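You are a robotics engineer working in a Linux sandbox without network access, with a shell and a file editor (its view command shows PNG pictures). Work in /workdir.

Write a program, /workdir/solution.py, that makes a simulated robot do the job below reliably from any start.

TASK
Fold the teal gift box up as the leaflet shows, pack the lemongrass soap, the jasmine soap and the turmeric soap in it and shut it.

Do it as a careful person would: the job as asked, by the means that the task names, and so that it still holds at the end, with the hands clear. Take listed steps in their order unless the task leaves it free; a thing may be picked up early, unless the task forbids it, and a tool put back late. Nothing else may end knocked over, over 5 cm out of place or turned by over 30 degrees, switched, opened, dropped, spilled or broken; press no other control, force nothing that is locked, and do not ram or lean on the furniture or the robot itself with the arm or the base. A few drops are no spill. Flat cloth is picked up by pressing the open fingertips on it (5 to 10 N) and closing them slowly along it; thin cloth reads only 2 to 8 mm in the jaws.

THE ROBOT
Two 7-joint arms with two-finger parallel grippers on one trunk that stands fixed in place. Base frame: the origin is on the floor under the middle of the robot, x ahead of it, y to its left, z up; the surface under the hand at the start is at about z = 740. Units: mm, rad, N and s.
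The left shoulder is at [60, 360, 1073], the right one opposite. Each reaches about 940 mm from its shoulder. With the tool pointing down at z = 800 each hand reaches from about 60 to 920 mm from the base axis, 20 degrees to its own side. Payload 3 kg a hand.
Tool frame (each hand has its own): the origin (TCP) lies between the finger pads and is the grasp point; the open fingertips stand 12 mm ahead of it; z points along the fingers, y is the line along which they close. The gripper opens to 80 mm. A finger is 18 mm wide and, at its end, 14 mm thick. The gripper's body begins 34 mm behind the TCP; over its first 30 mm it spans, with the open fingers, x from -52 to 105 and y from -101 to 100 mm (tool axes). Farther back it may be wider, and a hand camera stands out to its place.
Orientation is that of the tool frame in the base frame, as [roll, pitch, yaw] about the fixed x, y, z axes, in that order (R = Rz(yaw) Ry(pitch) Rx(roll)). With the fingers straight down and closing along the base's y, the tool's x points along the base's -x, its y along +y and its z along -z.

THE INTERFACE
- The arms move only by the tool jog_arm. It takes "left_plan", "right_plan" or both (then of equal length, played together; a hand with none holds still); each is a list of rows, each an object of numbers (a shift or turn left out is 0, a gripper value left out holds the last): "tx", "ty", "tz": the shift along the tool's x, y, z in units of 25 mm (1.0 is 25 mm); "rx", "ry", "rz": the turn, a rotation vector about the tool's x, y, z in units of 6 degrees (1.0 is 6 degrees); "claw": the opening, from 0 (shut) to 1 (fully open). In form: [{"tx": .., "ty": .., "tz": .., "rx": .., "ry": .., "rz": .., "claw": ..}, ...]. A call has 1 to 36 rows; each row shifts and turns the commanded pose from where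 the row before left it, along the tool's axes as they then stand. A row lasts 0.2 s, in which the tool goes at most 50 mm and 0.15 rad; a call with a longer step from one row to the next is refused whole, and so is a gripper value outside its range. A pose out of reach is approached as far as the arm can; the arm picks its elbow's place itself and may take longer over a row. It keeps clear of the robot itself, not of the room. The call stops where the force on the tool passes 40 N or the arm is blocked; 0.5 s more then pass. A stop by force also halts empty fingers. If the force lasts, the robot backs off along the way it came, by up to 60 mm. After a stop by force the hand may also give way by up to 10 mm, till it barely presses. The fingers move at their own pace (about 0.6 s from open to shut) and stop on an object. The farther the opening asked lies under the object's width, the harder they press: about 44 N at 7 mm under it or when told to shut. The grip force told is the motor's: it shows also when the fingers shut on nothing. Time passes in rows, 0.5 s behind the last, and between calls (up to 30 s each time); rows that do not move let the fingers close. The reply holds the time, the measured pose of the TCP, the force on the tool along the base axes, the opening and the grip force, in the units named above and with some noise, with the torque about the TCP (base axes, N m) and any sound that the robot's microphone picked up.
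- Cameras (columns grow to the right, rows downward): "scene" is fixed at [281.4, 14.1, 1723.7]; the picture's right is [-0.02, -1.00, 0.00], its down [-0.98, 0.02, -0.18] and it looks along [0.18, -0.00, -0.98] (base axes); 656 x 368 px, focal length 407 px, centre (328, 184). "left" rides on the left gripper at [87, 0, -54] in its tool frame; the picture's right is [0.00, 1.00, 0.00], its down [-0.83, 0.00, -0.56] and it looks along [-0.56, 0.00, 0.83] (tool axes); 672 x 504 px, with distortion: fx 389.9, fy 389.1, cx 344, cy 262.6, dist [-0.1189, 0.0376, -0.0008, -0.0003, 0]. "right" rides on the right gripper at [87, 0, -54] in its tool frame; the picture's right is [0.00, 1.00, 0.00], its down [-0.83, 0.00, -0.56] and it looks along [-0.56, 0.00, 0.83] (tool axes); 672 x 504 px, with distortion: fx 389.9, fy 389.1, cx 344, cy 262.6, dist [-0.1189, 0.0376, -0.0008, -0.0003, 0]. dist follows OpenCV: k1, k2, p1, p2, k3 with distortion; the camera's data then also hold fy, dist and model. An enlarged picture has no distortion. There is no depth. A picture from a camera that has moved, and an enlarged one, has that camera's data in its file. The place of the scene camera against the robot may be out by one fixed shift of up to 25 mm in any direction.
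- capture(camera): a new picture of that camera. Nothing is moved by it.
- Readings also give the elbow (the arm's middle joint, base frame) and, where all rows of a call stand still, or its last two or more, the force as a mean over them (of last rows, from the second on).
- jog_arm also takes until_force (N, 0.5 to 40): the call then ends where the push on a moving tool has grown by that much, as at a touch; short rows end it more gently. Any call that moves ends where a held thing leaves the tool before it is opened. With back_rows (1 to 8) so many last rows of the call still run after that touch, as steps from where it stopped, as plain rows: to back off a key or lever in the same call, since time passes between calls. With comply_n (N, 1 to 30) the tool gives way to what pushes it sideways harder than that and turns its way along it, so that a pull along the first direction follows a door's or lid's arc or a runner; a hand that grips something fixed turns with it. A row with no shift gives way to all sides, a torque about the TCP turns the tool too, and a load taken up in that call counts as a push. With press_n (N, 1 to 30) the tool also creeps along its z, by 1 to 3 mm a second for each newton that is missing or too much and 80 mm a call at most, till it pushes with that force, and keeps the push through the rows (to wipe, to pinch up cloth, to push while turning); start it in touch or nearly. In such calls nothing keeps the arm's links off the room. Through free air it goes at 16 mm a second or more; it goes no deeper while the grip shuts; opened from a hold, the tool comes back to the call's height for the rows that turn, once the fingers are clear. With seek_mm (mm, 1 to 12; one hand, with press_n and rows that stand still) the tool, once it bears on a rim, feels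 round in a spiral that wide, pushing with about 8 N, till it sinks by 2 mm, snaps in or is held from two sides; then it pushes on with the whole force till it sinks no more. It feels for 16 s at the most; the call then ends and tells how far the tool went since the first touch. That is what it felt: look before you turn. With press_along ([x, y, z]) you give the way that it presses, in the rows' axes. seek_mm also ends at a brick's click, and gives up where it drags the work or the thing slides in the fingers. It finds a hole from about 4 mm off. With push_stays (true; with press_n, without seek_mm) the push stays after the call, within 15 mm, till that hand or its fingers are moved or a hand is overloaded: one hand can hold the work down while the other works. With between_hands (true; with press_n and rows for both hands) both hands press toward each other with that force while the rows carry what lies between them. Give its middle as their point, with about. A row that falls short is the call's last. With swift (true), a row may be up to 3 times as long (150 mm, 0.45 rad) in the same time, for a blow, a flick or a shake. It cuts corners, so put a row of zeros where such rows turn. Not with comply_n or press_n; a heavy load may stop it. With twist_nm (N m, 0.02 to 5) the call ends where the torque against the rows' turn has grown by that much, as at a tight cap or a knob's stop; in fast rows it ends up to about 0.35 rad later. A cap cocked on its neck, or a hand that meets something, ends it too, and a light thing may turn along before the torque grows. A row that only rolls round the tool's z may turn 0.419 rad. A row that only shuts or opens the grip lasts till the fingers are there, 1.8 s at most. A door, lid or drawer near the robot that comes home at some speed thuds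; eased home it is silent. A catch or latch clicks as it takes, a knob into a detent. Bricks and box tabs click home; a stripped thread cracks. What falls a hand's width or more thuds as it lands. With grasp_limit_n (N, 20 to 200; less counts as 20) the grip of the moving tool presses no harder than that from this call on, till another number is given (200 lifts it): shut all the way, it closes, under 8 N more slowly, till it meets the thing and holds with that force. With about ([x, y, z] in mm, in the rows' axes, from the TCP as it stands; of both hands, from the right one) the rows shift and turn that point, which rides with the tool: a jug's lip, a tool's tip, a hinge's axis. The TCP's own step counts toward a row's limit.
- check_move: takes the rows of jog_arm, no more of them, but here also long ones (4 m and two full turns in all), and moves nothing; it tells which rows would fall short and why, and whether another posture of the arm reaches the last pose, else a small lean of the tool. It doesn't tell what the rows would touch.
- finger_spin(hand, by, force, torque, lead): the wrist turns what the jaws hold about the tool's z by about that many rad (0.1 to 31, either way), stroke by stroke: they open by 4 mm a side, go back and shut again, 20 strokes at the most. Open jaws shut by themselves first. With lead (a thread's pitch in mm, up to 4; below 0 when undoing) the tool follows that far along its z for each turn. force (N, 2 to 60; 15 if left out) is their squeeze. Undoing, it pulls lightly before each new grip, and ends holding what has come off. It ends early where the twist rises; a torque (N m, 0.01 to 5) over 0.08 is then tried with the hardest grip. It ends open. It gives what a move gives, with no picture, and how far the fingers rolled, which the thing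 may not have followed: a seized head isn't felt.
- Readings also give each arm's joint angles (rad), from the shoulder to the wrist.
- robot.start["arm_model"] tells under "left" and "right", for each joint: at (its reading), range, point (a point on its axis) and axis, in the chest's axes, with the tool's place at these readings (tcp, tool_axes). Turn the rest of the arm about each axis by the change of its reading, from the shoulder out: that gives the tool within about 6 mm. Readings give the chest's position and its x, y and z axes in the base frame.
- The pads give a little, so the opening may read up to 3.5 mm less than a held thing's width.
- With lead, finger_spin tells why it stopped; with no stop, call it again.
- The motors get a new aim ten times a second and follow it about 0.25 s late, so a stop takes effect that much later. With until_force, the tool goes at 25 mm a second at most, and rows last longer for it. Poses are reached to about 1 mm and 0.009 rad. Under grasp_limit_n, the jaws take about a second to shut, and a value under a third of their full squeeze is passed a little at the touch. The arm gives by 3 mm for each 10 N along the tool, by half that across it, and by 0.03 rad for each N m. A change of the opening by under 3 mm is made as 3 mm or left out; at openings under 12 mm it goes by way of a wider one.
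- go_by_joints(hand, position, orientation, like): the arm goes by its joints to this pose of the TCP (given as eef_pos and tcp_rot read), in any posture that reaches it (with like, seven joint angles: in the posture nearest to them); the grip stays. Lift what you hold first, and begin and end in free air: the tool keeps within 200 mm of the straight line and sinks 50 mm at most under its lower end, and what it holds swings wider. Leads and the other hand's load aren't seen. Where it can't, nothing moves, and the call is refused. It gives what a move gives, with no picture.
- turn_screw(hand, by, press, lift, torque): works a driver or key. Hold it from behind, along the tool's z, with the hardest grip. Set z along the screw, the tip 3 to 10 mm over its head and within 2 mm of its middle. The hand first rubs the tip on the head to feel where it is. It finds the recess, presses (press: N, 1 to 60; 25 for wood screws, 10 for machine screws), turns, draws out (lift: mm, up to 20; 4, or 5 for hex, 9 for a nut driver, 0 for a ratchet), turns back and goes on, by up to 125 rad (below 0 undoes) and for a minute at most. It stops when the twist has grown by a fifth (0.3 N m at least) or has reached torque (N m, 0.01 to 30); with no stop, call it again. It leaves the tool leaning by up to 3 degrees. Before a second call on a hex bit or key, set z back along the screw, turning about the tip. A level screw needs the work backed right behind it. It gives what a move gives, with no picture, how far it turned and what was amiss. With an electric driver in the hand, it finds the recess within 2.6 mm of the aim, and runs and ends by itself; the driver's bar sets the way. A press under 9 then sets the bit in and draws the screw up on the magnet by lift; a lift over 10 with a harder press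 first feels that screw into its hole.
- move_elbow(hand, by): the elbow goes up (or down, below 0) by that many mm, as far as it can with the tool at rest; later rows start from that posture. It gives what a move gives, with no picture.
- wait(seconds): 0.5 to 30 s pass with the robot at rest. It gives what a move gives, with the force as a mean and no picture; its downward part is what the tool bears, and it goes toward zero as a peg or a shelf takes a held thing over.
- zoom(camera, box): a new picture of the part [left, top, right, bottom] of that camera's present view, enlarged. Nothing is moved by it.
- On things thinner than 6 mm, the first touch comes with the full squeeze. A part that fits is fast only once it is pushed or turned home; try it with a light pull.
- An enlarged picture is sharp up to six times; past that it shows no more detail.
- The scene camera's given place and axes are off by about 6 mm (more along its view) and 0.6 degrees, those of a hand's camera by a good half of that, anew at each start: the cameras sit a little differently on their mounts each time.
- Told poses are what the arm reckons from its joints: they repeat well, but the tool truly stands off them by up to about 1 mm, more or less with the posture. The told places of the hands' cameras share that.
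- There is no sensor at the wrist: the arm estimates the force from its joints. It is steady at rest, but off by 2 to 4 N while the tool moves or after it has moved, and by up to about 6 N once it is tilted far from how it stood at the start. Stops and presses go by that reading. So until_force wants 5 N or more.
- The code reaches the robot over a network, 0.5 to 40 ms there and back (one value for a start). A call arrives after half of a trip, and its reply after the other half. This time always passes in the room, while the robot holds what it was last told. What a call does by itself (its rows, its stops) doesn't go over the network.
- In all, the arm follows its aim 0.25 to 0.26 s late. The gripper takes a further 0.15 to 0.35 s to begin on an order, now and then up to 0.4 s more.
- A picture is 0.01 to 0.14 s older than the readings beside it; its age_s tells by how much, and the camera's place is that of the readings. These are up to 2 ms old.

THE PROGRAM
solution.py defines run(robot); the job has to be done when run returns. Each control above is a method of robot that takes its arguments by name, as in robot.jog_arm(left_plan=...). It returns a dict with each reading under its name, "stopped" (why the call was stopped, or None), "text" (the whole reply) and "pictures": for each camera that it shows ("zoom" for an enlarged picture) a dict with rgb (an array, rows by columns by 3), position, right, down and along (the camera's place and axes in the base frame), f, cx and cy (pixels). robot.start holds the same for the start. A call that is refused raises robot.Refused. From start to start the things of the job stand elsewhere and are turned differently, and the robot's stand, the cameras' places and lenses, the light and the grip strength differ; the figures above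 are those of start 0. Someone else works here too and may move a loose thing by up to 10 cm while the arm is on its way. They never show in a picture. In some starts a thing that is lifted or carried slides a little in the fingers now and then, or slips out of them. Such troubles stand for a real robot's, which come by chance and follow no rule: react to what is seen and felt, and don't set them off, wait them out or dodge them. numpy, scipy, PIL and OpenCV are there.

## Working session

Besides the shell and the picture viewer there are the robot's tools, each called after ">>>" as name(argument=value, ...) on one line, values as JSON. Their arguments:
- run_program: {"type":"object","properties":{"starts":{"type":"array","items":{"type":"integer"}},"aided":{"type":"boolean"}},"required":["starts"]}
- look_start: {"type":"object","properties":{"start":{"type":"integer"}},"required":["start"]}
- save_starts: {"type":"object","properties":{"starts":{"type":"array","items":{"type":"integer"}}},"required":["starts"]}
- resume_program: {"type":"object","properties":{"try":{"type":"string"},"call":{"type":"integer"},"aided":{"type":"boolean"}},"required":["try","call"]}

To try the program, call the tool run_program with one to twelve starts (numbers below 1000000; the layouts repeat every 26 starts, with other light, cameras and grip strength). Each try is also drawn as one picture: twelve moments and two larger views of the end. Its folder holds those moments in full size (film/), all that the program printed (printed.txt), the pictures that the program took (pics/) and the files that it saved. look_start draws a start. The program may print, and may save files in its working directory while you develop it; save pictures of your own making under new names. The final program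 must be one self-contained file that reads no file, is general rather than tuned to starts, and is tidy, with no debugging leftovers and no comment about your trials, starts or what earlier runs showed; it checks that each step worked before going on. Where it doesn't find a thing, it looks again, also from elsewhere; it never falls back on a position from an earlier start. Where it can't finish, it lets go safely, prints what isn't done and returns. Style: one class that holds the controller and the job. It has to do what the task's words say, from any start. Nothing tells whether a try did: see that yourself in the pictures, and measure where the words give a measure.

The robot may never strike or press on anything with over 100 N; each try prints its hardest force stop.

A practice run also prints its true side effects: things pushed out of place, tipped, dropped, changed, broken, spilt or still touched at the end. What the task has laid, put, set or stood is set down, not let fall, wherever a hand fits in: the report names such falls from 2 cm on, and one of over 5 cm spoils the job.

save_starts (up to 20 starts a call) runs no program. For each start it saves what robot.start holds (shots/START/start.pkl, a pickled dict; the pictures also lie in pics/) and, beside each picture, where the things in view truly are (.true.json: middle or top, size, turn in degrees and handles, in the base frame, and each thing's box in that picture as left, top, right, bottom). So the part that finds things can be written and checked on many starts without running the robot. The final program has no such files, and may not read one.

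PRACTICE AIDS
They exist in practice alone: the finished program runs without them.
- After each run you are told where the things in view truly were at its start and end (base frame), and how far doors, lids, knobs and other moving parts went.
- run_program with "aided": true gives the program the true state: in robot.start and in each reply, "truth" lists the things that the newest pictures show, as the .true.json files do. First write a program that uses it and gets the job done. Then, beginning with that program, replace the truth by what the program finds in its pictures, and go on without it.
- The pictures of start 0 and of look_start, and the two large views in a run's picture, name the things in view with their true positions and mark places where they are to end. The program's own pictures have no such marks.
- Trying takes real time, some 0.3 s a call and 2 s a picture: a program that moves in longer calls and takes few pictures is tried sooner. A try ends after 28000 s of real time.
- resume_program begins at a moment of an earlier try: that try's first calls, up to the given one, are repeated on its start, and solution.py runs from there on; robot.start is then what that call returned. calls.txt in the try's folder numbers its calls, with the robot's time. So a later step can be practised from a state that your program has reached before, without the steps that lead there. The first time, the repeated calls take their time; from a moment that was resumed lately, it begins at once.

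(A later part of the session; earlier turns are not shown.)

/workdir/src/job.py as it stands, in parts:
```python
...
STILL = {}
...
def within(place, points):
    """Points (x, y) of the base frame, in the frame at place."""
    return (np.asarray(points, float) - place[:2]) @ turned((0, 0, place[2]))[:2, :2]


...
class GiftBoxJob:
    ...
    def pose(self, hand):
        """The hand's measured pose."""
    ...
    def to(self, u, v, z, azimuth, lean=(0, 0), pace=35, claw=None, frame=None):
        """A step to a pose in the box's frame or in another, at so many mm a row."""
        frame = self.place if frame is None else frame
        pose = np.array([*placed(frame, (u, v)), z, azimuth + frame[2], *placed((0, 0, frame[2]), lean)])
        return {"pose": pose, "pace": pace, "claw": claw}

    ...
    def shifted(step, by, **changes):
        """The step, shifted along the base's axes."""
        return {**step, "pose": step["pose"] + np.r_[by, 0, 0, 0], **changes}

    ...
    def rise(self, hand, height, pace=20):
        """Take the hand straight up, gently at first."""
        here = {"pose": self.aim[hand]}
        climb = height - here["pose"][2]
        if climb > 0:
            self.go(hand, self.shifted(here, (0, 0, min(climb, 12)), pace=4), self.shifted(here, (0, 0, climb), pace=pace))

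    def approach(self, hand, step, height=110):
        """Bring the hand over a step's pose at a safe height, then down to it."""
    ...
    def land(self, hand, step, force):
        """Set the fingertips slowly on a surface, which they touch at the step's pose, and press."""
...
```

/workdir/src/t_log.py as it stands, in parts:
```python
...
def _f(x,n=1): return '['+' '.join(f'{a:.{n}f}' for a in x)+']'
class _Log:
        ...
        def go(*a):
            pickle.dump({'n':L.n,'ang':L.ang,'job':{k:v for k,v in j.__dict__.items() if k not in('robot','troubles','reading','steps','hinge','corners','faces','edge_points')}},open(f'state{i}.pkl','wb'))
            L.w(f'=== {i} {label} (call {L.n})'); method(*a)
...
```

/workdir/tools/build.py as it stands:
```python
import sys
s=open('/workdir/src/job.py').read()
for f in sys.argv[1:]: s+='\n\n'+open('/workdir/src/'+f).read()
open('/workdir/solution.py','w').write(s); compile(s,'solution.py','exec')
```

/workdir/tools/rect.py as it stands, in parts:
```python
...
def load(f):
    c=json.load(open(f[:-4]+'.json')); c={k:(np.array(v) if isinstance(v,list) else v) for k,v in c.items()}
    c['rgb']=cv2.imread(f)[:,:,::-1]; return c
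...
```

```bash
cd /workdir; cut -c1-215 runs/058_start0/log.txt | head -135
```

```text
=== 0 make room for the work (call 0)
1 1s rise:210<stand_back:281 L[543.1 409.2 299.7]a180 F[-0 0 1] w80/0 s-0 err[-405.0 1.9 -9.5] 
2 5s stand_back:282<overview:539 L[549.9 379.4 400.1]a90 F[1 0 3] w80/0 s-0 R[550.0 -380.0 399.9]a-90 F[0 -1 -1] w80/0 s6 err[-405.2 5.4 -10.0] 
5 7s stand_back:282<overview:539 L[549.3 199.3 399.2]a90 F[1 0 1] w80/0 s-1 R[549.3 -199.5 400.1]a-90 F[2 -0 1] w80/0 s1 err[-405.0 1.9 -9.5] 
   table edge 248.0 room 712.0 680.0 668.0
   fit [3, 4, 6, 7] True [(747, 758), (535, 557)] [394.6 55.7 9.6] err[-6.6 -8.5 0.1] 
8 11s stand_back:282<calibrate:620 R[31.1 -446.8 400.2]a-90 F[1 -0 0] w80/0 s11 err[-6.7 -8.3 0.0] 
9 13s calibrate:624<prepare:1114 L[50.4 20.3 228.5]a90 F[1 0 3] w80/0 s1 err[-6.6 -8.6 0.1] 
11 16s calibrate:624<prepare:1114 L[81.6 -0.2 177.4]a10 F[1 -1 2] w80/0 s1 err[-6.6 -8.6 0.1] 
13 19s calibrate:624<prepare:1114 L[56.9 51.4 120.2]a90 F[0 -0 2] w80/0 s2 err[-6.6 -8.5 0.1] 
15 22s calibrate:624<prepare:1114 L[-17.7 23.3 166.0]a170 F[1 2 2] w80/0 s-3 err[-6.6 -8.5 0.1] 
17 24s rise:210<stand_back:281 L[-18.5 23.4 300.6]a170 F[0 -0 1] w80/0 s-8 err[-6.6 -8.5 0.1] 
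18 27s stand_back:282<calibrate:620 L[160.7 315.2 400.1]a90 F[0 -1 2] w80/0 s6 err[-6.9 -8.2 -0.4] 
19 30s calibrate:624<prepare:1114 R[44.7 -20.4 228.3]a-90 F[2 -1 1] w80/0 s0 err[-6.6 -8.6 0.1] 
21 33s calibrate:624<prepare:1114 R[80.4 -11.9 177.5]a-10 F[1 1 -1] w80/0 s2 err[-6.6 -8.6 0.1] 
23 36s calibrate:624<prepare:1114 R[39.9 -52.3 120.6]a-90 F[1 1 1] w80/0 s1 err[-6.6 -8.6 0.1] 
25 39s calibrate:624<prepare:1114 R[-21.4 -0.8 166.1]a-170 F[3 -1 1] w80/0 s-0 err[-6.6 -8.5 0.1] 
   fit [10, 12, 14, 16, 20, 22, 24, 26] True [(1656, 1696), (650, 676)] [399.2 65.3 9.6] err[-0.6 0.1 0.1] 
27 42s rise:210<stand_back:281 R[-27.5 -9.7 300.8]a-170 F[0 -0 1] w80/0 s-0 err[-0.6 0.1 0.1] 
28 46s stand_back:282<overview:539 L[201.8 285.0 400.5]a90 F[1 0 3] w80/0 s3 R[75.9 -464.9 401.0]a-90 F[2 -0 0] w80/0 s11 err[-0.8 0.4 -0.4] 
31 48s stand_back:282<overview:539 L[171.0 106.3 400.1]a90 F[1 1 2] w80/0 s0 R[105.5 -286.3 400.7]a-90 F[2 -1 0] w80/0 s3 err[-0.6 0.1 0.0] 
   table edge 244.0 room 708.0 680.0 664.0
   fit [29, 30, 32, 33] True [(710, 794), (518, 567)] [399.0 65.2 9.6] err[-0.8 0.1 0.0] 
   soap lemongrass [29, 30, 32, 33] True [511.7 276.0 70.5] err[-1.3 -0.0 -0.5] z12
   soap jasmine [29, 30, 32, 33] True [371.2 290.1 -168.6] err[-2.8 0.1 -0.6] z12
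   soap turmeric [29, 30, 32, 33] True [471.7 -196.7 83.7] err[0.7 -0.7 -0.3] z12
34 51s approach:216<grasp:696 R[29.6 -270.9 131.0]a-96 F[2 -1 2] w80/0 s-1 err[-0.7 -0.0 -0.0] 
35 53s approach:220<grasp:696 R[29.5 -270.5 100.8]a-96 F[1 -1 2] w80/0 s-4 err[-0.7 0.0 -0.0] 
   soap turmeric [36] True [472.0 -197.7 84.7] err[1.0 -1.7 0.7] z12
37 54s grasp:707<park:736 R[29.9 -271.4 38.1]a-95 F[1 0 2] w80/0 s-7 err[-0.7 0.0 -0.0] 
38 56s grasp:708<park:736 R[28.9 -271.4 6.5]a-95 F[1 0 0] w80/0 s-7 err[-0.7 0.0 -0.0] 
39 59s grasp:709<park:736 R[29.1 -271.8 6.5]a-95 F[1 1 0] w44/26 s-7 err[-0.7 0.0 -0.0] 
40 62s carry:716<park:750 R[22.3 -353.6 38.2]a-95 F[1 -0 1] w44/26 s-6 err[-0.7 -0.0 -0.0] 
41 65s lower:721<put:727 R[22.9 -353.8 6.3]a-95 F[1 -1 1] w44/26 s-6 err[-0.7 -0.0 -0.0] 
42 66s put:729<park:751 R[22.9 -353.8 5.9]a-95 F[1 -1 2] w80/0 s-6 err[-0.7 -0.0 -0.0] 
43 68s rise:210<put:731 R[22.5 -354.1 50.5]a-95 F[0 -2 -0] w80/0 s-6 err[-0.7 -0.0 -0.0] 
44 70s rise:210<put:732 R[22.8 -354.0 130.2]a-95 F[1 -1 -0] w80/0 s-0 err[-0.8 0.0 0.0] 
45 73s approach:216<slide_box:799 L[47.7 -0.8 171.1]a90 F[-0 0 2] w80/0 s0 err[-0.8 0.0 0.1] 
46 74s approach:220<slide_box:799 L[47.4 -0.8 90.6]a90 F[0 -0 3] w80/0 s1 err[-0.8 0.0 0.1] 
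   fit [47, 48] True [(135, 136), (51, 54)] [399.3 65.1 9.6] err[-0.5 -0.2 0.1] 
49 80s land:227<slide_box:804 L[47.8 -0.4 2.7]a90 F[-2 2 11] w80/0 s1 err[-0.5 -0.1 0.0] 
50 82s slide_box:805<arrange:818 L[28.5 -71.7 2.8]a90 F[1 3 11] w80/0 s2 err[11.1 54.2 1.2] 
51 84s rise:210<slide_box:806 L[28.7 -71.2 90.0]a90 F[1 -0 2] w80/0 s2 err[11.0 54.3 1.2] 
52 87s rise:210<stand_back:281 L[46.4 -0.0 300.4]a90 F[0 0 2] w80/0 s-0 err[-6.1 -17.0 1.2] 
53 89s rise:210<stand_back:281 R[40.9 -283.0 301.0]a-95 F[2 -1 1] w80/0 s12 err[-6.1 -17.0 1.2] 
54 91s stand_back:282<overview:539 L[188.8 178.9 400.6]a90 F[-0 0 2] w80/0 s0 R[124.1 -215.6 400.1]a-90 F[2 -1 0] w80/0 s2 err[-6.1 -17.0 1.3] 
   fit [55, 56] True [(446, 458), (295, 318)] [395.3 9.8 8.4] err[-0.9 0.2 0.0] 
57 94s approach:216<slide_box:799 L[46.4 0.4 170.2]a94 F[1 1 2] w80/0 s1 err[-0.8 0.3 0.0] 
58 96s approach:220<slide_box:799 L[46.8 -0.0 90.2]a94 F[1 -0 3] w80/0 s1 err[-0.8 0.3 0.0] 
   fit [59, 60] True [(254, 263), (174, 192)] [395.4 10.5 8.2] err[-0.7 0.9 -0.1] 
61 101s land:227<slide_box:804 L[46.7 -0.1 2.8]a94 F[-1 2 9] w80/0 s1 err[-0.8 0.9 -0.0] 
62 102s slide_box:805<arrange:818 L[67.2 -13.4 2.9]a89 F[0 -0 3] w80/0 s2 err[-9.9 7.4 1.2]  !! ['stopped in row 5 (left hand): the force on the tool passed its limit at 40 N (the readings are from after the stop); 
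63 106s let_go:298<settle:837 L[67.3 -13.9 179.3]a89 F[0 -0 -0] w80/0 s1 err[-9.9 7.4 1.2] 
64 107s let_go:298<settle:837 R[123.9 -230.0 400.1]a-90 F[2 -0 1] w80/0 s2 err[-9.9 7.4 1.2] 
   LET GO
65 109s rise:210<stand_back:281 L[67.3 -13.5 299.6]a89 F[0 0 3] w80/0 s-0 err[-9.9 7.4 1.2] 
66 112s stand_back:282<overview:539 L[205.7 344.4 399.1]a90 F[0 -1 2] w80/0 s3 R[97.0 -408.1 400.0]a-90 F[1 -1 0] w80/0 s9 err[-9.8 7.7 1.2] 
69 114s stand_back:282<overview:539 L[180.3 164.8 399.5]a90 F[1 0 2] w80/0 s-0 R[123.0 -229.6 399.9]a-90 F[1 -2 0] w80/0 s2 err[-10.0 7.4 1.2] 
   table edge 244.0 room 708.0 680.0 664.0
   fit [67, 68, 70, 71] True [(724, 780), (533, 596)] [405.1 4.7 7.0] err[-1.1 0.5 0.0] 
   soap lemongrass [67, 68, 70, 71] True [511.8 275.5 70.0] err[-1.2 -0.5 -1.0] z12
   soap jasmine [67, 68, 70, 71] True [371.5 290.2 11.3] err[-2.5 0.2 -0.7] z12
   soap turmeric [67, 68, 70, 71] True [480.8 -277.1 84.7] err[-0.2 -0.1 -0.3] z12
72 118s approach:216<slide_box:799 L[47.8 -0.9 169.4]a93 F[0 -0 2] w80/0 s2 err[-1.0 0.5 -0.0] 
73 120s approach:220<slide_box:799 L[48.2 -0.9 90.2]a93 F[0 -1 2] w80/0 s2 err[-1.0 0.5 -0.0] 
   fit [74, 75] True [(252, 262), (181, 216)] [404.9 5.4 6.8] err[-1.1 1.2 -0.2] 
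76 125s land:227<slide_box:804 L[48.7 -0.5 2.7]a93 F[-2 2 10] w80/0 s2 err[-1.0 1.2 -0.2] 
77 127s slide_box:805<arrange:818 L[74.9 -14.9 2.8]a87 F[-2 2 11] w80/0 s4 err[-15.3 7.8 1.9] 
78 129s rise:210<slide_box:806 L[75.2 -14.7 90.3]a87 F[0 0 3] w80/0 s3 err[-15.3 7.8 1.9] 
79 131s rise:210<stand_back:281 L[48.2 -0.2 300.8]a87 F[1 -0 1] w80/0 s0 err[12.1 -0.0 -4.9] 
80 133s stand_back:282<overview:539 L[117.0 200.5 400.5]a90 F[-1 -1 3] w80/0 s-0 R[116.8 -199.8 399.9]a-90 F[2 -2 0] w80/0 s2 err[12.1 -0.0 -5.0] 
   fit [81, 82] True [(443, 462), (323, 378)] [420.1 -0.5 4.8] err[-0.8 0.7 -0.1] 
83 136s approach:216<slide_box:799 L[48.5 -0.8 170.4]a93 F[0 -1 2] w80/0 s3 err[-0.7 0.6 -0.1] 
84 137s approach:220<slide_box:799 L[48.1 -0.8 90.1]a93 F[1 -0 2] w80/0 s3 err[-0.7 0.6 -0.1] 
   fit [85, 86] True [(256, 264), (196, 216)] [419.6 -0.1 4.8] err[-1.2 1.0 -0.1] 
87 143s land:227<slide_box:804 L[48.4 -1.1 2.9]a93 F[1 2 9] w80/0 s4 err[-1.4 1.0 -0.1] 
88 144s slide_box:805<arrange:818 L[60.4 -6.9 2.8]a88 F[-2 1 10] w80/0 s4 err[-8.1 3.5 1.0] 
89 146s rise:210<slide_box:806 L[61.0 -6.0 90.2]a88 F[-1 -1 2] w80/0 s4 err[-8.2 3.5 1.0] 
90 148s rise:210<stand_back:281 L[47.5 -0.0 300.3]a88 F[-1 -0 2] w80/0 s1 err[5.1 2.7 -3.8] 
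91 150s stand_back:282<overview:539 L[117.4 200.3 399.5]a90 F[1 -0 2] w80/0 s-1 R[116.8 -199.9 399.8]a-90 F[1 -2 1] w80/0 s2 err[5.2 2.7 -3.8] 
   fit [92, 93] True [(459, 480), (331, 392)] [426.9 -2.5 3.7] err[-1.1 0.6 -0.0] 
94 153s approach:216<stand_by:275 L[38.5 126.6 179.6]a90 F[1 0 2] w80/0 s-0 err[-1.1 0.6 -0.0] 
95 154s approach:220<stand_by:275 L[39.0 126.9 180.0]a90 F[1 0 2] w80/0 s-0 err[-1.1 0.6 -0.0] 
96 157s swing_elbow:263<stand_by:276 L[39.2 127.4 180.4]a90 F[1 -0 1] w80/0 s48 R[110.0 -204.7 400.2]a-90 F[2 -0 2] w80/0 s2 err[-1.1 0.6 -0.0] 
97 159s approach:216<stand_by:275 R[22.0 -131.3 180.0]a-90 F[1 -1 1] w80/0 s1 err[-1.2 0.5 -0.0] 
98 160s approach:220<stand_by:275 R[22.1 -131.4 180.4]a-90 F[1 -1 1] w80/0 s1 err[-1.2 0.5 -0.0] 
99 164s swing_elbow:263<stand_by:276 L[38.2 127.4 180.1]a90 F[0 -0 0] w80/0 s48 R[21.0 -131.5 180.4]a-90 F[0 -0 0] w80/0 s48 err[-1.2 0.5 -0.0] 
   fit [100, 101] True [(335, 342), (199, 203)] [427.7 -3.0 3.8] err[-0.4 0.0 0.0] 
=== 1 fold the left side (call 101)
102 166s approach:216<hold:851 R[27.6 -49.5 109.6]a-86 F[2 -1 0] w80/0 s51 err[-0.4 0.1 0.0] 
103 168s approach:220<hold:851 R[28.1 -49.9 75.1]a-86 F[0 -1 1] w80/0 s50 err[-0.4 0.1 0.0] 
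   fit [104, 105] True [(239, 250), (137, 145)] [427.7 -2.9 3.9] err[-0.4 0.1 0.1] 
106 173s land:227<hold:853 R[28.1 -50.1 3.8]a-86 F[-1 -5 21] w80/0 s50 err[-0.4 -0.1 0.0] 
107 176s approach:216<lift_edge:861 L[-22.5 154.5 74.5]a184 F[0 0 3] w0/34 s26 err[-0.5 -0.2 0.0] 
108 177s approach:220<lift_edge:861 L[-22.5 155.3 9.7]a184 F[0 -2 3] w0/34 s27 err[-0.6 -0.2 0.0] 
109 180s land:227<lift_edge:862 L[-22.1 155.1 0.0]a184 F[0 0 6] w0/34 s28 err[-0.6 -0.2 0.0] 
110 181s lift_edge:863<fold_up:892 L[-22.4 155.5 0.6]a184 F[0 3 4] w9/5 s28 err[-0.1 0.1 0.0]  !! ['stopped in row 3 (left hand): the force on the tool passed its limit at 81 N (the readings are from after the stop)
111 182s let_go:298<crease:992 L[-22.1 154.7 1.3]a184 F[2 1 4] w17/0 s28 err[-0.9 3.3 -0.2]  !! ['stopped in row 1 (left hand): the force on the tool passed its limit at 64 N (the readings are from after the stop); 
112 186s let_go:298<crease:992 R[27.4 -50.7 180.4]a-86 F[-0 -1 0] w80/0 s50 err[-1.3 3.7 -0.3] 
   LET GO
113 189s rise:210<stand_back:281 L[-22.0 153.3 298.6]a184 F[-0 0 2] w10/0 s41 err[-1.3 3.7 -0.3] 
114 191s rise:210<stand_back:281 R[27.4 -50.0 299.7]a-86 F[2 -0 1] w80/0 s53 err[-1.3 3.7 -0.3] 
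115 194s stand_back:282<overview:539 L[149.1 371.4 399.4]a90 F[-0 -2 3] w80/0 s66 R[96.1 -384.6 399.2]a-90 F[1 0 1] w80/0 s58 err[-1.0 4.2 -0.1] 
118 196s stand_back:282<overview:539 L[136.4 191.7 399.2]a90 F[0 1 2] w80/0 s55 R[108.4 -204.8 400.2]a-90 F[1 -1 1] w80/0 s44 err[-1.2 3.9 -0.4] 
   table edge 244.0 room 708.0 680.0 664.0
   fit [116, 117, 119, 120] True [(745, 784), (552, 634)] [428.0 -6.2 4.2] err[-1.1 0.5 -0.1] 
   read left side 3 true 0.3
   fit [116, 117, 119, 120] True [(755, 785), (561, 636)] [428.0 -6.3 4.2] err[-1.1 0.5 -0.1] LS3/0
   soap lemongrass [116, 117, 119, 120] True [512.0 275.8 70.4] err[-1.0 -0.2 -0.6] z12
   soap jasmine [116, 117, 119, 120] True [371.8 290.2 11.7] err[-2.2 0.2 -0.3] z12
   soap turmeric [116, 117, 119, 120] True [480.7 -277.2 85.6] err[-0.3 -0.2 0.6] z12
121 202s approach:216<slide_box:799 R[-0.5 0.7 169.3]a-88 F[1 -1 1] w70/0 s43 err[-1.3 0.3 0.0] 
122 203s approach:220<slide_box:799 R[-0.1 0.6 89.7]a-88 F[2 -1 1] w70/0 s44 err[-1.3 0.3 0.0] 
   fit [123, 124] True [(251, 260), (197, 214)] [428.3 -7.7 4.3] err[-1.0 -1.1 0.1] LS1/0
125 208s land:227<slide_box:804 R[0.2 0.4 3.1]a-88 F[-0 -4 13] w70/0 s45 err[-1.0 -1.0 0.2] 
126 210s slide_box:805<arrange:818 R[4.7 7.1 2.9]a-92 F[-2 -5 12] w70/0 s45 err[-3.6 -6.7 1.5] 
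127 212s rise:210<slide_box:806 R[5.0 7.6 89.4]a-92 F[1 -2 -1] w70/0 s44 err[-3.6 -6.7 1.5] 
128 214s rise:210<stand_back:281 R[-0.7 -0.4 300.4]a-92 F[1 -0 -1] w70/0 s44 err[1.5 0.7 -2.8] 
129 216s stand_back:282<overview:539 L[118.2 197.6 399.0]a90 F[1 0 3] w80/0 s55 R[117.2 -201.0 399.9]a-90 F[1 0 1] w80/0 s47 err[1.5 0.6 -2.7] 
   fit [130, 131] True [(459, 480), (357, 394)] [430.4 -0.7 2.7] err[-1.1 -0.0 -0.1] LS4/0
132 219s approach:216<stand_by:275 L[35.9 127.1 178.7]a90 F[1 0 3] w80/0 s61 err[-1.2 0.1 -0.1] 
133 220s approach:220<stand_by:275 L[35.9 127.2 178.8]a90 F[2 0 2] w80/0 s61 err[-1.2 0.1 -0.1] 
134 222s approach:216<stand_by:275 R[23.0 -130.8 179.8]a-90 F[2 -1 2] w80/0 s52 err[-1.2 0.1 -0.1] 
135 223s approach:220<stand_by:275 R[23.5 -130.9 179.6]a-90 F[2 -1 2] w80/0 s52 err[-1.2 0.1 -0.1] 
   fit [136, 137] True [(337, 342), (196, 200)] [431.3 -0.8 2.8] err[-0.2 -0.1 0.0] LS0/0
   read left side 0 true 0.3
   fit [136, 137] True [(338, 342), (196, 200)] [431.3 -0.8 2.8] err[-0.2 -0.1 0.0] LS0/0
138 225s approach:216<hold:851 R[27.7 -49.8 110.1]a-87 F[1 -1 1] w80/0 s55 err[-0.2 0.0 0.0] 
139 227s approach:220<hold:851 R[27.7 -49.5 74.2]a-87 F[0 -1 2] w80/0 s54 err[-0.2 0.0 0.0] 
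   fit [140, 141] True [(240, 249), (137, 141)] [431.3 -0.7 2.8] err[-0.2 0.1 0.1] LS0/0
142 232s land:227<hold:853 R[27.9 -49.2 3.9]a-87 F[-2 -5 19] w80/0 s54 err[-0.2 0.1 0.1] 
143 235s approach:216<lift_edge:861 L[-22.3 153.9 74.6]a183 F[1 -0 2] w0/21 s46 err[-0.3 -0.1 0.1] 
144 236s approach:220<lift_edge:861 L[-23.3 154.7 8.9]a183 F[0 1 2] w0/21 s47 err[-0.3 -0.1 0.1] 
145 240s land:227<lift_edge:862 L[-22.6 154.8 0.0]a183 F[0 2 8] w0/22 s47 err[-0.3 -0.1 0.2] 
146 241s lift_edge:863<fold_up:892 L[-21.3 151.1 0.3]a183 F[-0 0 3] w0/0 s47 err[-0.3 -0.1 0.1]  !! ['stopped in row 4 (left hand): the force on the tool passed its limit at 43 N (the readings are from after the sto
```

```bash
cd /workdir; grep -n -B1 "STOP" runs/058_start0/log.txt | cut -c1-150 | tail -14; grep -h "touch z0\|edge " runs/03[6-9]*/printed.txt runs/04*/printed.txt | cut -c1-140 | head; head -5 runs/058_start0/calls.txt; sed -n '108,112p' runs/058_start0/calls.txt | cut -c1-400
```

```text
97:110 181s lift_edge:863<fold_up:892 L[-22.4 155.5 0.6]a184 F[0 3 4] w9/5 s28 err[-0.1 0.1 0.0]  !! ['stopped in row 3 (left hand): the force on the 
98:111 182s let_go:298<crease:992 L[-22.1 154.7 1.3]a184 F[2 1 4] w17/0 s28 err[-0.9 3.3 -0.2]  !! ['stopped in row 1 (left hand): the force on the to
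--
134-145 240s land:227<lift_edge:862 L[-22.6 154.8 0.0]a183 F[0 2 8] w0/22 s47 err[-0.3 -0.1 0.2] 
135:146 241s lift_edge:863<fold_up:892 L[-21.3 151.1 0.3]a183 F[-0 0 3] w0/0 s47 err[-0.3 -0.1 0.1]  !! ['stopped in row 4 (left hand): the force on t
--
163-171 285s land:227<lift_edge:862 L[-21.8 154.7 -0.1]a183 F[1 1 5] w0/34 s29 err[-0.3 0.0 0.0] 
164:172 286s lift_edge:863<fold_up:892 L[-21.2 152.7 -0.2]a183 F[-0 1 3] w0/0 s29 err[-0.3 0.0 0.0]  !! ['stopped in row 4 (left hand): the force on t
--
191-196 328s land:227<lift_edge:862 L[-22.0 155.0 0.0]a184 F[-0 0 4] w0/31 s46 err[-0.9 -0.3 0.0] 
192:197 330s lift_edge:863<fold_up:892 L[-22.5 151.1 1.1]a184 F[0 0 4] w1/0 s47 err[-1.7 5.2 -0.4]  !! ['stopped in row 5 (left hand): the force on th
--
220-222 374s land:227<lift_edge:862 L[-22.1 155.6 -0.3]a184 F[-0 -0 6] w0/34 s28 err[-0.4 -0.3 -0.0] 
221:223 375s lift_edge:863<fold_up:892 L[-22.7 153.0 0.1]a184 F[0 -1 3] w0/0 s28 err[-0.6 -0.3 0.0]  !! ['stopped in row 3 (left hand): the force on t
6 431s touch z00.0: R[256.8 -27.1 0.1] F[8.8 -0.4 2.1] w0 s60 box[-0.9 0.2 1.0] y-1 t0 LID0 FL0
     edge 0.3 off [-3.8  1.1 -1.6]
6 431s touch z00.1: R[256.5 -27.3 0.1] F[9.5 -1.5 2.1] w0 s60 box[-0.9 0.2 1.0] y-1 t0 LID0 FL0
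     edge -0.0 off [-3.5  1.3 -1.5]
1 1.4 s jog_arm
2 4.8 s jog_arm
3 4.8 s capture
4 4.9 s capture
5 6.9 s jog_arm
108 177.2 s jog_arm
109 180.4 s jog_arm
110 181.4 s jog_arm
111 182.0 s jog_arm
112 185.9 s jog_arm
```

```bash
cd /workdir; cat > src/t_x.py <<'E'
def resume(robot,tr,k):
    st=pickle.load(open(f'/workdir/runs/{tr}/state{k}.pkl','rb')); robot.start.setdefault('arm_model',st['job']['arm_model'])
    L=_Log(robot,st['n']); j=GiftBoxJob(L); L.job=j; j.__dict__.update({k:v for k,v in st['job'].items() if k!='bend'}); L.ang={**st['ang'],**L.ang}
    return j,L
def force(s): return int(re.search(r'at (\d+) N',s).group(1)) if s and ' at ' in s else s or 0
E
cat > src/t_opt.py <<'E'
def run(robot):
    j,L=resume(robot,'058_start0',1); h='left'
    for lean in (0,4,-4):
      for depth,pace in ((-.3,2),(.5,2),(1.5,2),(1.5,.5)):
        o=[]
        for u in (-22,20):
            st=lambda v,z,p=6:j.to(u,v,z,180,(0,lean),pace=p,claw=0)
            j.approach(h,st(185,10),height=0 if j.aim[h][2]<30 else 75)
            z=j.land(h,st(185,abs(lean)*.23),0); f0=j.reading[h+'_wrist_force'][2]
            j.go(h,st(185,z-depth,1),STILL)
            s=j.go(h,st(175,z-depth,pace),STILL,may_stop=True)
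            o.append(f"z0 {z:.1f} F0 {f0:.0f} stop {force(s)} v {within(j.place,j.pose(h)[:2])[1]:.1f} z {j.pose(h)[2]:.1f} F{_f(j.reading[h+'_wrist_force'],0)}")
            j.go(h,j.shifted({'pose':j.aim[h]},(0,0,10),pace=3),may_stop=True)
        print(lean,depth,pace,' | '.join(o))
E
./py tools/build.py t_log.py t_x.py t_opt.py
```

```text
(no output)
```

>>> resume_program(try="058_start0", call=101)

```text
start 0: the program crashed; ended at 229 s after 45 calls; force stops 8, the hardest at 67 N; side effects: none; picture: runs/059_start0/film.png
truly, at the start (base frame, mm): teal gift box middle [400.0, 65.0, 741.0], turned -80.0 degrees; lemongrass soap middle [513.0, 276.0, 752.0], turned 161.0 degrees; teal gift box inside top [401.0, 66.0, 743.0], turned -80.0 degrees; jasmine soap middle [374.0, 290.0, 752.0], turned -78.0 degrees; turmeric soap middle [471.0, -196.0, 752.0], turned 174.0 degrees; teal gift box right side middle [419.0, -49.0, 741.0], turned to 0.0 degrees (shut 90.0, open 0.0); teal gift box right front ear middle [338.0, -63.0, 741.0], turned to 0.0 degrees (shut 90.0, open 0.0); teal gift box right back ear middle [498.0, -36.0, 741.0], turned to 0.0 degrees (shut 90.0, open 0.0); teal gift box front wall middle [319.0, 52.0, 741.0], turned to -0.0 degrees (shut 90.0, open 0.0); teal gift box back wall middle [480.0, 79.0, 741.0], turned to -0.0 degrees (shut 90.0, open 0.0); teal gift box wall top middle [297.0, 48.0, 741.0], turned to -0.0 degrees (shut 90.0, open 0.0); teal gift box left lid wing middle [540.0, 197.0, 741.0], turned to 0.0 degrees (shut 90.0, open 0.0); teal gift box inner wall middle [275.0, 44.0, 741.0], turned to 0.0 degrees (shut 90.0, open 0.0); teal gift box right lid wing middle [575.0, -13.0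, 741.0], turned to 0.0 degrees (shut 90.0, open 0.0); teal gift box left back ear middle [460.0, 193.0, 741.0], turned to 0.0 degrees (shut 90.0, open 0.0); teal gift box lid middle [555.0, 91.0, 741.0], turned to -0.0 degrees (shut 90.0, open 0.0)
truly, at the end (base frame, mm): teal gift box middle [428.0, -3.0, 742.0], turned -86.0 degrees; lemongrass soap middle [513.0, 276.0, 752.0], turned 161.0 degrees; teal gift box inside top [430.0, -3.0, 743.0], turned -86.0 degrees; jasmine soap middle [374.0, 290.0, 752.0], turned -78.0 degrees; turmeric soap middle [481.0, -277.0, 752.0], turned 175.0 degrees; teal gift box left side middle [420.0, 113.0, 742.0], turned to 0.0 degrees (shut 90.0, open 0.0); teal gift box left front ear middle [338.0, 107.0, 742.0], turned to 0.0 degrees (shut 90.0, open 0.0); teal gift box left back ear middle [501.0, 118.0, 742.0], turned to 0.0 degrees (shut 90.0, open 0.0); teal gift box right side middle [436.0, -119.0, 742.0], turned to 0.0 degrees (shut 90.0, open 0.0); teal gift box front wall middle [347.0, -8.0, 742.0], turned to 0.0 degrees (shut 90.0, open 0.0); teal gift box left lid wing middle [580.0, 114.0, 742.0], turned to 0.0 degrees (shut 90.0, open 0.0); teal gift box right back ear middle [516.0, -113.0, 742.0], turned to 0.0 degrees (shut 90.0, open 0.0); teal gift box wall top middle [324.0, -10.0, 742.0], turned to 0.0 degrees (shut 90.0, open 0.0); teal gift box inner wall middle [302.0, -11.0, 742.0], turned to -0.0 degrees (shut 90.0, open 0.0); teal gift box back wall middle [509.0, 3.0, 742.0], turned to -0.0 degrees (shut 90.0, open 0.0); teal gift box right front ear middle [354.0, -124.0, 742.0], turned to 0.0 degrees (shut 90.0, open 0.0)
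truly, parts that move: teal gift box right side turns from 90 (shut) to 0 (open) degrees: 0 at the start, 0 to 0 on the way, 0 at the end; teal gift box right front ear turns from 90 (shut) to 0 (open) degrees: 0 at the start, 0 to 0 on the way, 0 at the end; teal gift box right back ear turns from 90 (shut) to 0 (open) degrees: 0 at the start, 0 to 0 on the way, 0 at the end; teal gift box front wall turns from 90 (shut) to 0 (open) degrees: -0 at the start, -0 to -0 on the way, 0 at the end; teal gift box back wall turns from 90 (shut) to 0 (open) degrees: -0 at the start, -0 to -0 on the way, -0 at the end; teal gift box wall top turns from 90 (shut) to 0 (open) degrees: -0 at the start, -0 to -0 on the way, 0 at the end; teal gift box left lid wing turns from 90 (shut) to 0 (open) degrees: 0 at the start, 0 to 0 on the way, 0 at the end; teal gift box inner wall turns from 90 (shut) to 0 (open) degrees: 0 at the start, 0 to 0 on the way, -0 at the end
0 -0.3 2 z0 0.0 F0 6 stop 0 v 174.7 z 0.1 F[0 -0 3] | z0 -0.1 F0 6 stop 0 v 175.2 z 0.0 F[-0 -0 4]
0 0.5 2 z0 -0.1 F0 6 stop 64 v 180.7 z 0.0 F[0 -0 2] | z0 -0.2 F0 6 stop 46 v 181.8 z -0.3 F[1 2 2]
0 1.5 2 z0 -0.2 F0 5 stop 49 v 182.7 z -0.1 F[2 0 2] | z0 0.1 F0 5 stop 50 v 179.8 z 0.0 F[1 1 2]
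Traceback (most recent call last):
  File "solution.py", line 1251, in run
    j.approach(h,st(185,10),height=0 if j.aim[h][2]<30 else 75)
    ~~~~~~~~~~^^^^^^^^^^^^^^^^^^^^^^^^^^^^^^^^^^^^^^^^^^^^^^^^^
  File "solution.py", line 215, in approach
    self.rise(hand, step["pose"][2] + climb)
    ~~~~~~~~~^^^^^^^^^^^^^^^^^^^^^^^^^^^^^^^
  File "solution.py", line 210, in rise
    self.go(hand, self.shifted(here, (0, 0, min(climb, 12)), pace=4), self.shifted(here, (0, 0, climb), pace=pace))
    ~~~~~~~^^^^^^^^^^^^^^^^^^^^^^^^^^^^^^^^^^^^^^^^^^^^^^^^^^^^^^^^^^^^^^^^^^^^^^^^^^^^^^^^^^^^^^^^^^^^^^^^^^^^^^^^
  File "solution.py", line 200, in go
    return self.move({hand: steps}, **options)
           ~~~~~~~~~^^^^^^^^^^^^^^^^^^^^^^^^^^
  File "solution.py", line 194, in move
    raise RuntimeError(stop)
RuntimeError: stopped in row 1 (left hand): the force on the tool passed its limit at 40 N (the readings are from after the stop); the commanded pose is now the measured one
```

```bash
cd /workdir; cut -c1-210 runs/059_start0/log.txt | sed 's/the force on the tool passed its limit//' | tail -18; for f in runs/0{0,1,2}*; do echo -n "$(basename $f):$(grep -c STOP $f/printed.txt) "; done
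```

```text
129 208s land:227<run:1252 L[-22.1 185.4 -0.2]a184 F[1 1 5] w0/0 s27  
130 209s run:1253<<module>:75 L[-22.1 185.4 -0.2]a184 F[1 1 5] w0/0 s27  
131 210s run:1254<<module>:75 L[-21.7 182.7 -0.1]a184 F[2 0 2] w0/0 s28   !! ['stopped in row 3 (left hand):  at 49 N (the readings are from after the stop); the commanded 
132 211s run:1256<<module>:75 L[-22.0 182.9 9.6]a184 F[1 -1 1] w0/0 s27  
133 212s rise:210<approach:215 L[-22.0 182.9 9.5]a184 F[1 -1 1] w0/0 s27  
134 213s approach:216<run:1251 L[19.5 185.4 10.4]a184 F[-0 0 2] w0/0 s28  
135 214s approach:220<run:1251 L[19.7 185.1 10.0]a184 F[0 0 1] w0/0 s28  
136 217s land:227<run:1252 L[20.1 185.7 0.1]a184 F[1 1 5] w0/0 s29  
137 218s run:1253<<module>:75 L[20.1 185.7 0.1]a184 F[1 1 5] w0/0 s29  
138 219s run:1254<<module>:75 L[19.5 179.8 0.0]a184 F[1 1 2] w0/0 s29   !! ['stopped in row 4 (left hand):  at 50 N (the readings are from after the stop); the commanded po
139 220s run:1256<<module>:75 L[20.2 179.9 9.9]a184 F[0 0 1] w0/0 s29  
140 221s approach:216<run:1251 L[-21.1 185.9 9.9]a184 F[1 0 2] w0/0 s26  
141 222s approach:220<run:1251 L[-21.5 185.5 9.8]a184 F[0 0 2] w0/0 s26  
142 225s land:227<run:1252 L[-21.9 185.5 -0.3]a184 F[-0 0 5] w0/0 s27  
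143 226s run:1253<<module>:75 L[-21.9 185.5 -0.3]a184 F[-1 1 9] w0/0 s27  
144 228s run:1254<<module>:75 L[-22.5 184.5 1.2]a184 F[0 1 3] w0/0 s27   !! ['stopped in row 5 (left hand):  at 67 N (the readings are from after the stop); the commanded p
145 228s run:1256<<module>:75 L[-22.2 184.0 0.2]a184 F[-0 -0 2] w0/0 s27   !! ['stopped in row 1 (left hand):  at 48 N (the readings are from after the stop); the commanded
146 229s rise:210<approach:215 L[-22.3 184.1 0.1]a184 F[0 -0 3] w0/0 s27   !! ['stopped in row 1 (left hand):  at 40 N (the readings are from after the stop); the commanded
003_start0:0 004_start0:0 005_start0:0 006_start0:2 007_start0:13 008_start0:2 009_start0:2 010_start0:0 011_start0:0 012_start0:1 013_start0:2 014_start0:0 015_start0:1 016_start0:1 017_start0:1 018_start0:0 019_start0:0 020_start0:0 021_start12:0 022_start12:0 023_start12:0 024_start12:0 025_start12:1 026_start12:0 027_start12:1 028_start12:0 029_start12:0 
```

```bash
cd /workdir; cat > src/t_opt.py <<'E'
def run(robot):
    j,L=resume(robot,'058_start0',1); h='left'
    def up():
        for k in range(6):
            if not j.go(h,j.shifted({'pose':j.aim[h]},(0,0,12),pace=4),may_stop=True): break
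    for az,lean in ((180,(0,4)),(180,(0,-4)),(180,(0,-12)),(180,(6,0)),(90,(0,0)),(90,(0,-8))):
        o=[]
        for u in (-22,20):
            st=lambda v,z,p=6:j.to(u,v,z,az,lean,pace=p,claw=0)
            j.go(h,st(185,15,25))
            z=j.land(h,st(185,np.hypot(*lean)*(.23 if az==180 and lean[1] else .14)),0)
            s=j.go(h,st(175,z-1.2,2),STILL,may_stop=True)
            o.append(f"stop {force(s)} v {within(j.place,j.pose(h)[:2])[1]:.1f} F{_f(j.reading[h+'_wrist_force'],0)}"); up()
        print(az,lean,' | '.join(o))
    j.rise(h,30)
    for lean,f,pace in ((0,11,8),(0,5,8),(10,11,8),(10,5,8),(10,5,3),(10,18,8)):
        o=[]
        for d in ((-50,0),(50,0),(0,50),(0,-50)):
            j.place=L.tp.copy(); st=lambda u,v,z,p=pace:j.to(48+u,v,z,90,(0,lean),pace=p,claw=80)
            j.go(h,st(0,0,15,25)); j.land(h,st(0,0,3+.14*lean),f); z=j.aim[h][2]
            s=j.go(h,st(*d,z),STILL,may_stop=True)
            o.append(f"{force(s)} {_f(within(j.place,L.tp[:2]),0)} Fz{j.reading[h+'_wrist_force'][2]:.0f}"); up()
        print('blank',lean,f,pace,' | '.join(o))
E
./py tools/build.py t_log.py t_x.py t_opt.py
```

```text
(no output)
```

>>> resume_program(try="058_start0", call=101, aided=true)

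```text
start 0: the program ran to its end; ended at 434 s after 145 calls; force stops 6, the hardest at 79 N; side effects: none; picture: runs/060_start0/film.png
truly, at the start (base frame, mm): teal gift box middle [400.0, 65.0, 741.0], turned -80.0 degrees; lemongrass soap middle [513.0, 276.0, 752.0], turned 161.0 degrees; teal gift box inside top [401.0, 66.0, 743.0], turned -80.0 degrees; jasmine soap middle [374.0, 290.0, 752.0], turned -78.0 degrees; turmeric soap middle [471.0, -196.0, 752.0], turned 174.0 degrees; teal gift box right side middle [419.0, -49.0, 741.0], turned to 0.0 degrees (shut 90.0, open 0.0); teal gift box right front ear middle [338.0, -63.0, 741.0], turned to 0.0 degrees (shut 90.0, open 0.0); teal gift box right back ear middle [498.0, -36.0, 741.0], turned to 0.0 degrees (shut 90.0, open 0.0); teal gift box front wall middle [319.0, 52.0, 741.0], turned to -0.0 degrees (shut 90.0, open 0.0); teal gift box back wall middle [480.0, 79.0, 741.0], turned to -0.0 degrees (shut 90.0, open 0.0); teal gift box wall top middle [297.0, 48.0, 741.0], turned to -0.0 degrees (shut 90.0, open 0.0); teal gift box left lid wing middle [540.0, 197.0, 741.0], turned to 0.0 degrees (shut 90.0, open 0.0); teal gift box inner wall middle [275.0, 44.0, 741.0], turned to 0.0 degrees (shut 90.0, open 0.0); teal gift box right lid wing middle [575.0, -13.0, 741.0], turned to 0.0 degrees (shut 90.0, open 0.0); teal gift box left back ear middle [460.0, 193.0, 741.0], turned to 0.0 degrees (shut 90.0, open 0.0); teal gift box lid middle [555.0, 91.0, 741.0], turned to -0.0 degrees (shut 90.0, open 0.0)
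truly, at the end (base frame, mm): teal gift box middle [436.0, -38.0, 742.0], turned -89.0 degrees; lemongrass soap middle [513.0, 276.0, 752.0], turned 161.0 degrees; teal gift box inside top [438.0, -38.0, 743.0], turned -89.0 degrees; jasmine soap middle [374.0, 290.0, 752.0], turned -78.0 degrees; turmeric soap middle [481.0, -277.0, 752.0], turned 175.0 degrees; teal gift box back wall middle [518.0, -37.0, 742.0], turned to -0.0 degrees (shut 90.0, open 0.0); teal gift box lid middle [594.0, -36.0, 742.0], turned to 0.0 degrees (shut 90.0, open 0.0); teal gift box right back ear middle [519.0, -153.0, 742.0], turned to 0.0 degrees (shut 90.0, open 0.0); teal gift box left back ear middle [515.0, 79.0, 742.0], turned to 0.0 degrees (shut 90.0, open 0.0); teal gift box right side middle [438.0, -154.0, 742.0], turned to 0.0 degrees (shut 90.0, open 0.0); teal gift box left side middle [435.0, 78.0, 742.0], turned to 0.0 degrees (shut 90.0, open 0.0); teal gift box front wall middle [355.0, -39.0, 742.0], turned to 0.0 degrees (shut 90.0, open 0.0); teal gift box wall top middle [332.0, -40.0, 742.0], turned to -0.0 degrees (shut 90.0, open 0.0); teal gift box right lid wing middle [598.0, -142.0, 742.0], turned to 0.1 degrees (shut 90.0, open 0.0); teal gift box left lid wing middle [595.0, 70.0, 742.0], turned to 0.1 degrees (shut 90.0, open 0.0); teal gift box right front ear middle [356.0, -155.0, 742.0], turned to 0.0 degrees (shut 90.0, open 0.0)
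truly, parts that move: teal gift box right side turns from 90 (shut) to 0 (open) degrees: 0 at the start, 0 to 0 on the way, 0 at the end; teal gift box right front ear turns from 90 (shut) to 0 (open) degrees: 0 at the start, 0 to 0 on the way, 0 at the end; teal gift box right back ear turns from 90 (shut) to 0 (open) degrees: 0 at the start, 0 to 0 on the way, 0 at the end; teal gift box front wall turns from 90 (shut) to 0 (open) degrees: -0 at the start, -0 to -0 on the way, 0 at the end; teal gift box back wall turns from 90 (shut) to 0 (open) degrees: -0 at the start, -0 to -0 on the way, -0 at the end; teal gift box wall top turns from 90 (shut) to 0 (open) degrees: -0 at the start, -0 to -0 on the way, -0 at the end; teal gift box left lid wing turns from 90 (shut) to 0 (open) degrees: 0 at the start, 0 to 0.1 on the way, 0.1 at the end; teal gift box inner wall turns from 90 (shut) to 0 (open) degrees: 0 at the start, 0 to 0 on the way, -0 at the end
180 (0, 4) stop 0 v 174.0 F[1 2 7] | stop 0 v 173.6 F[0 3 5]
180 (0, -4) stop 0 v 173.4 F[0 1 5] | stop 0 v 174.1 F[1 0 2]
180 (0, -12) stop 0 v 175.0 F[-0 3 6] | stop 0 v 175.6 F[-2 5 7]
180 (6, 0) stop 60 v 185.7 F[1 -0 4] | stop 79 v 180.3 F[1 -1 2]
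90 (0, 0) stop 40 v 184.8 F[0 0 3] | stop 40 v 183.0 F[1 0 2]
90 (0, -8) stop 43 v 179.6 F[1 1 1] | stop 40 v 179.3 F[1 0 2]
blank 0 11 8 0 [-29 -1] Fz10 | 0 [28 -2] Fz9 | 0 [1 33] Fz9 | 0 [0 -38] Fz12
blank 0 5 8 0 [-24 -1] Fz8 | 0 [27 -2] Fz8 | 0 [0 29] Fz7 | 0 [1 -30] Fz8
blank 10 11 8 0 [-33 -2] Fz11 | 0 [34 -2] Fz12 | 0 [0 38] Fz13 | 0 [1 -43] Fz11
blank 10 5 8 0 [-30 -2] Fz10 | 0 [31 -2] Fz9 | 0 [0 35] Fz9 | 0 [1 -37] Fz11
blank 10 5 3 0 [-35 -1] Fz10 | 0 [35 -2] Fz9 | 0 [0 43] Fz11 | 0 [1 -46] Fz11
blank 10 18 8 0 [-36 -1] Fz19 | 0 [38 -4] Fz20 | 0 [0 42] Fz19 | 0 [2 -47] Fz21
```

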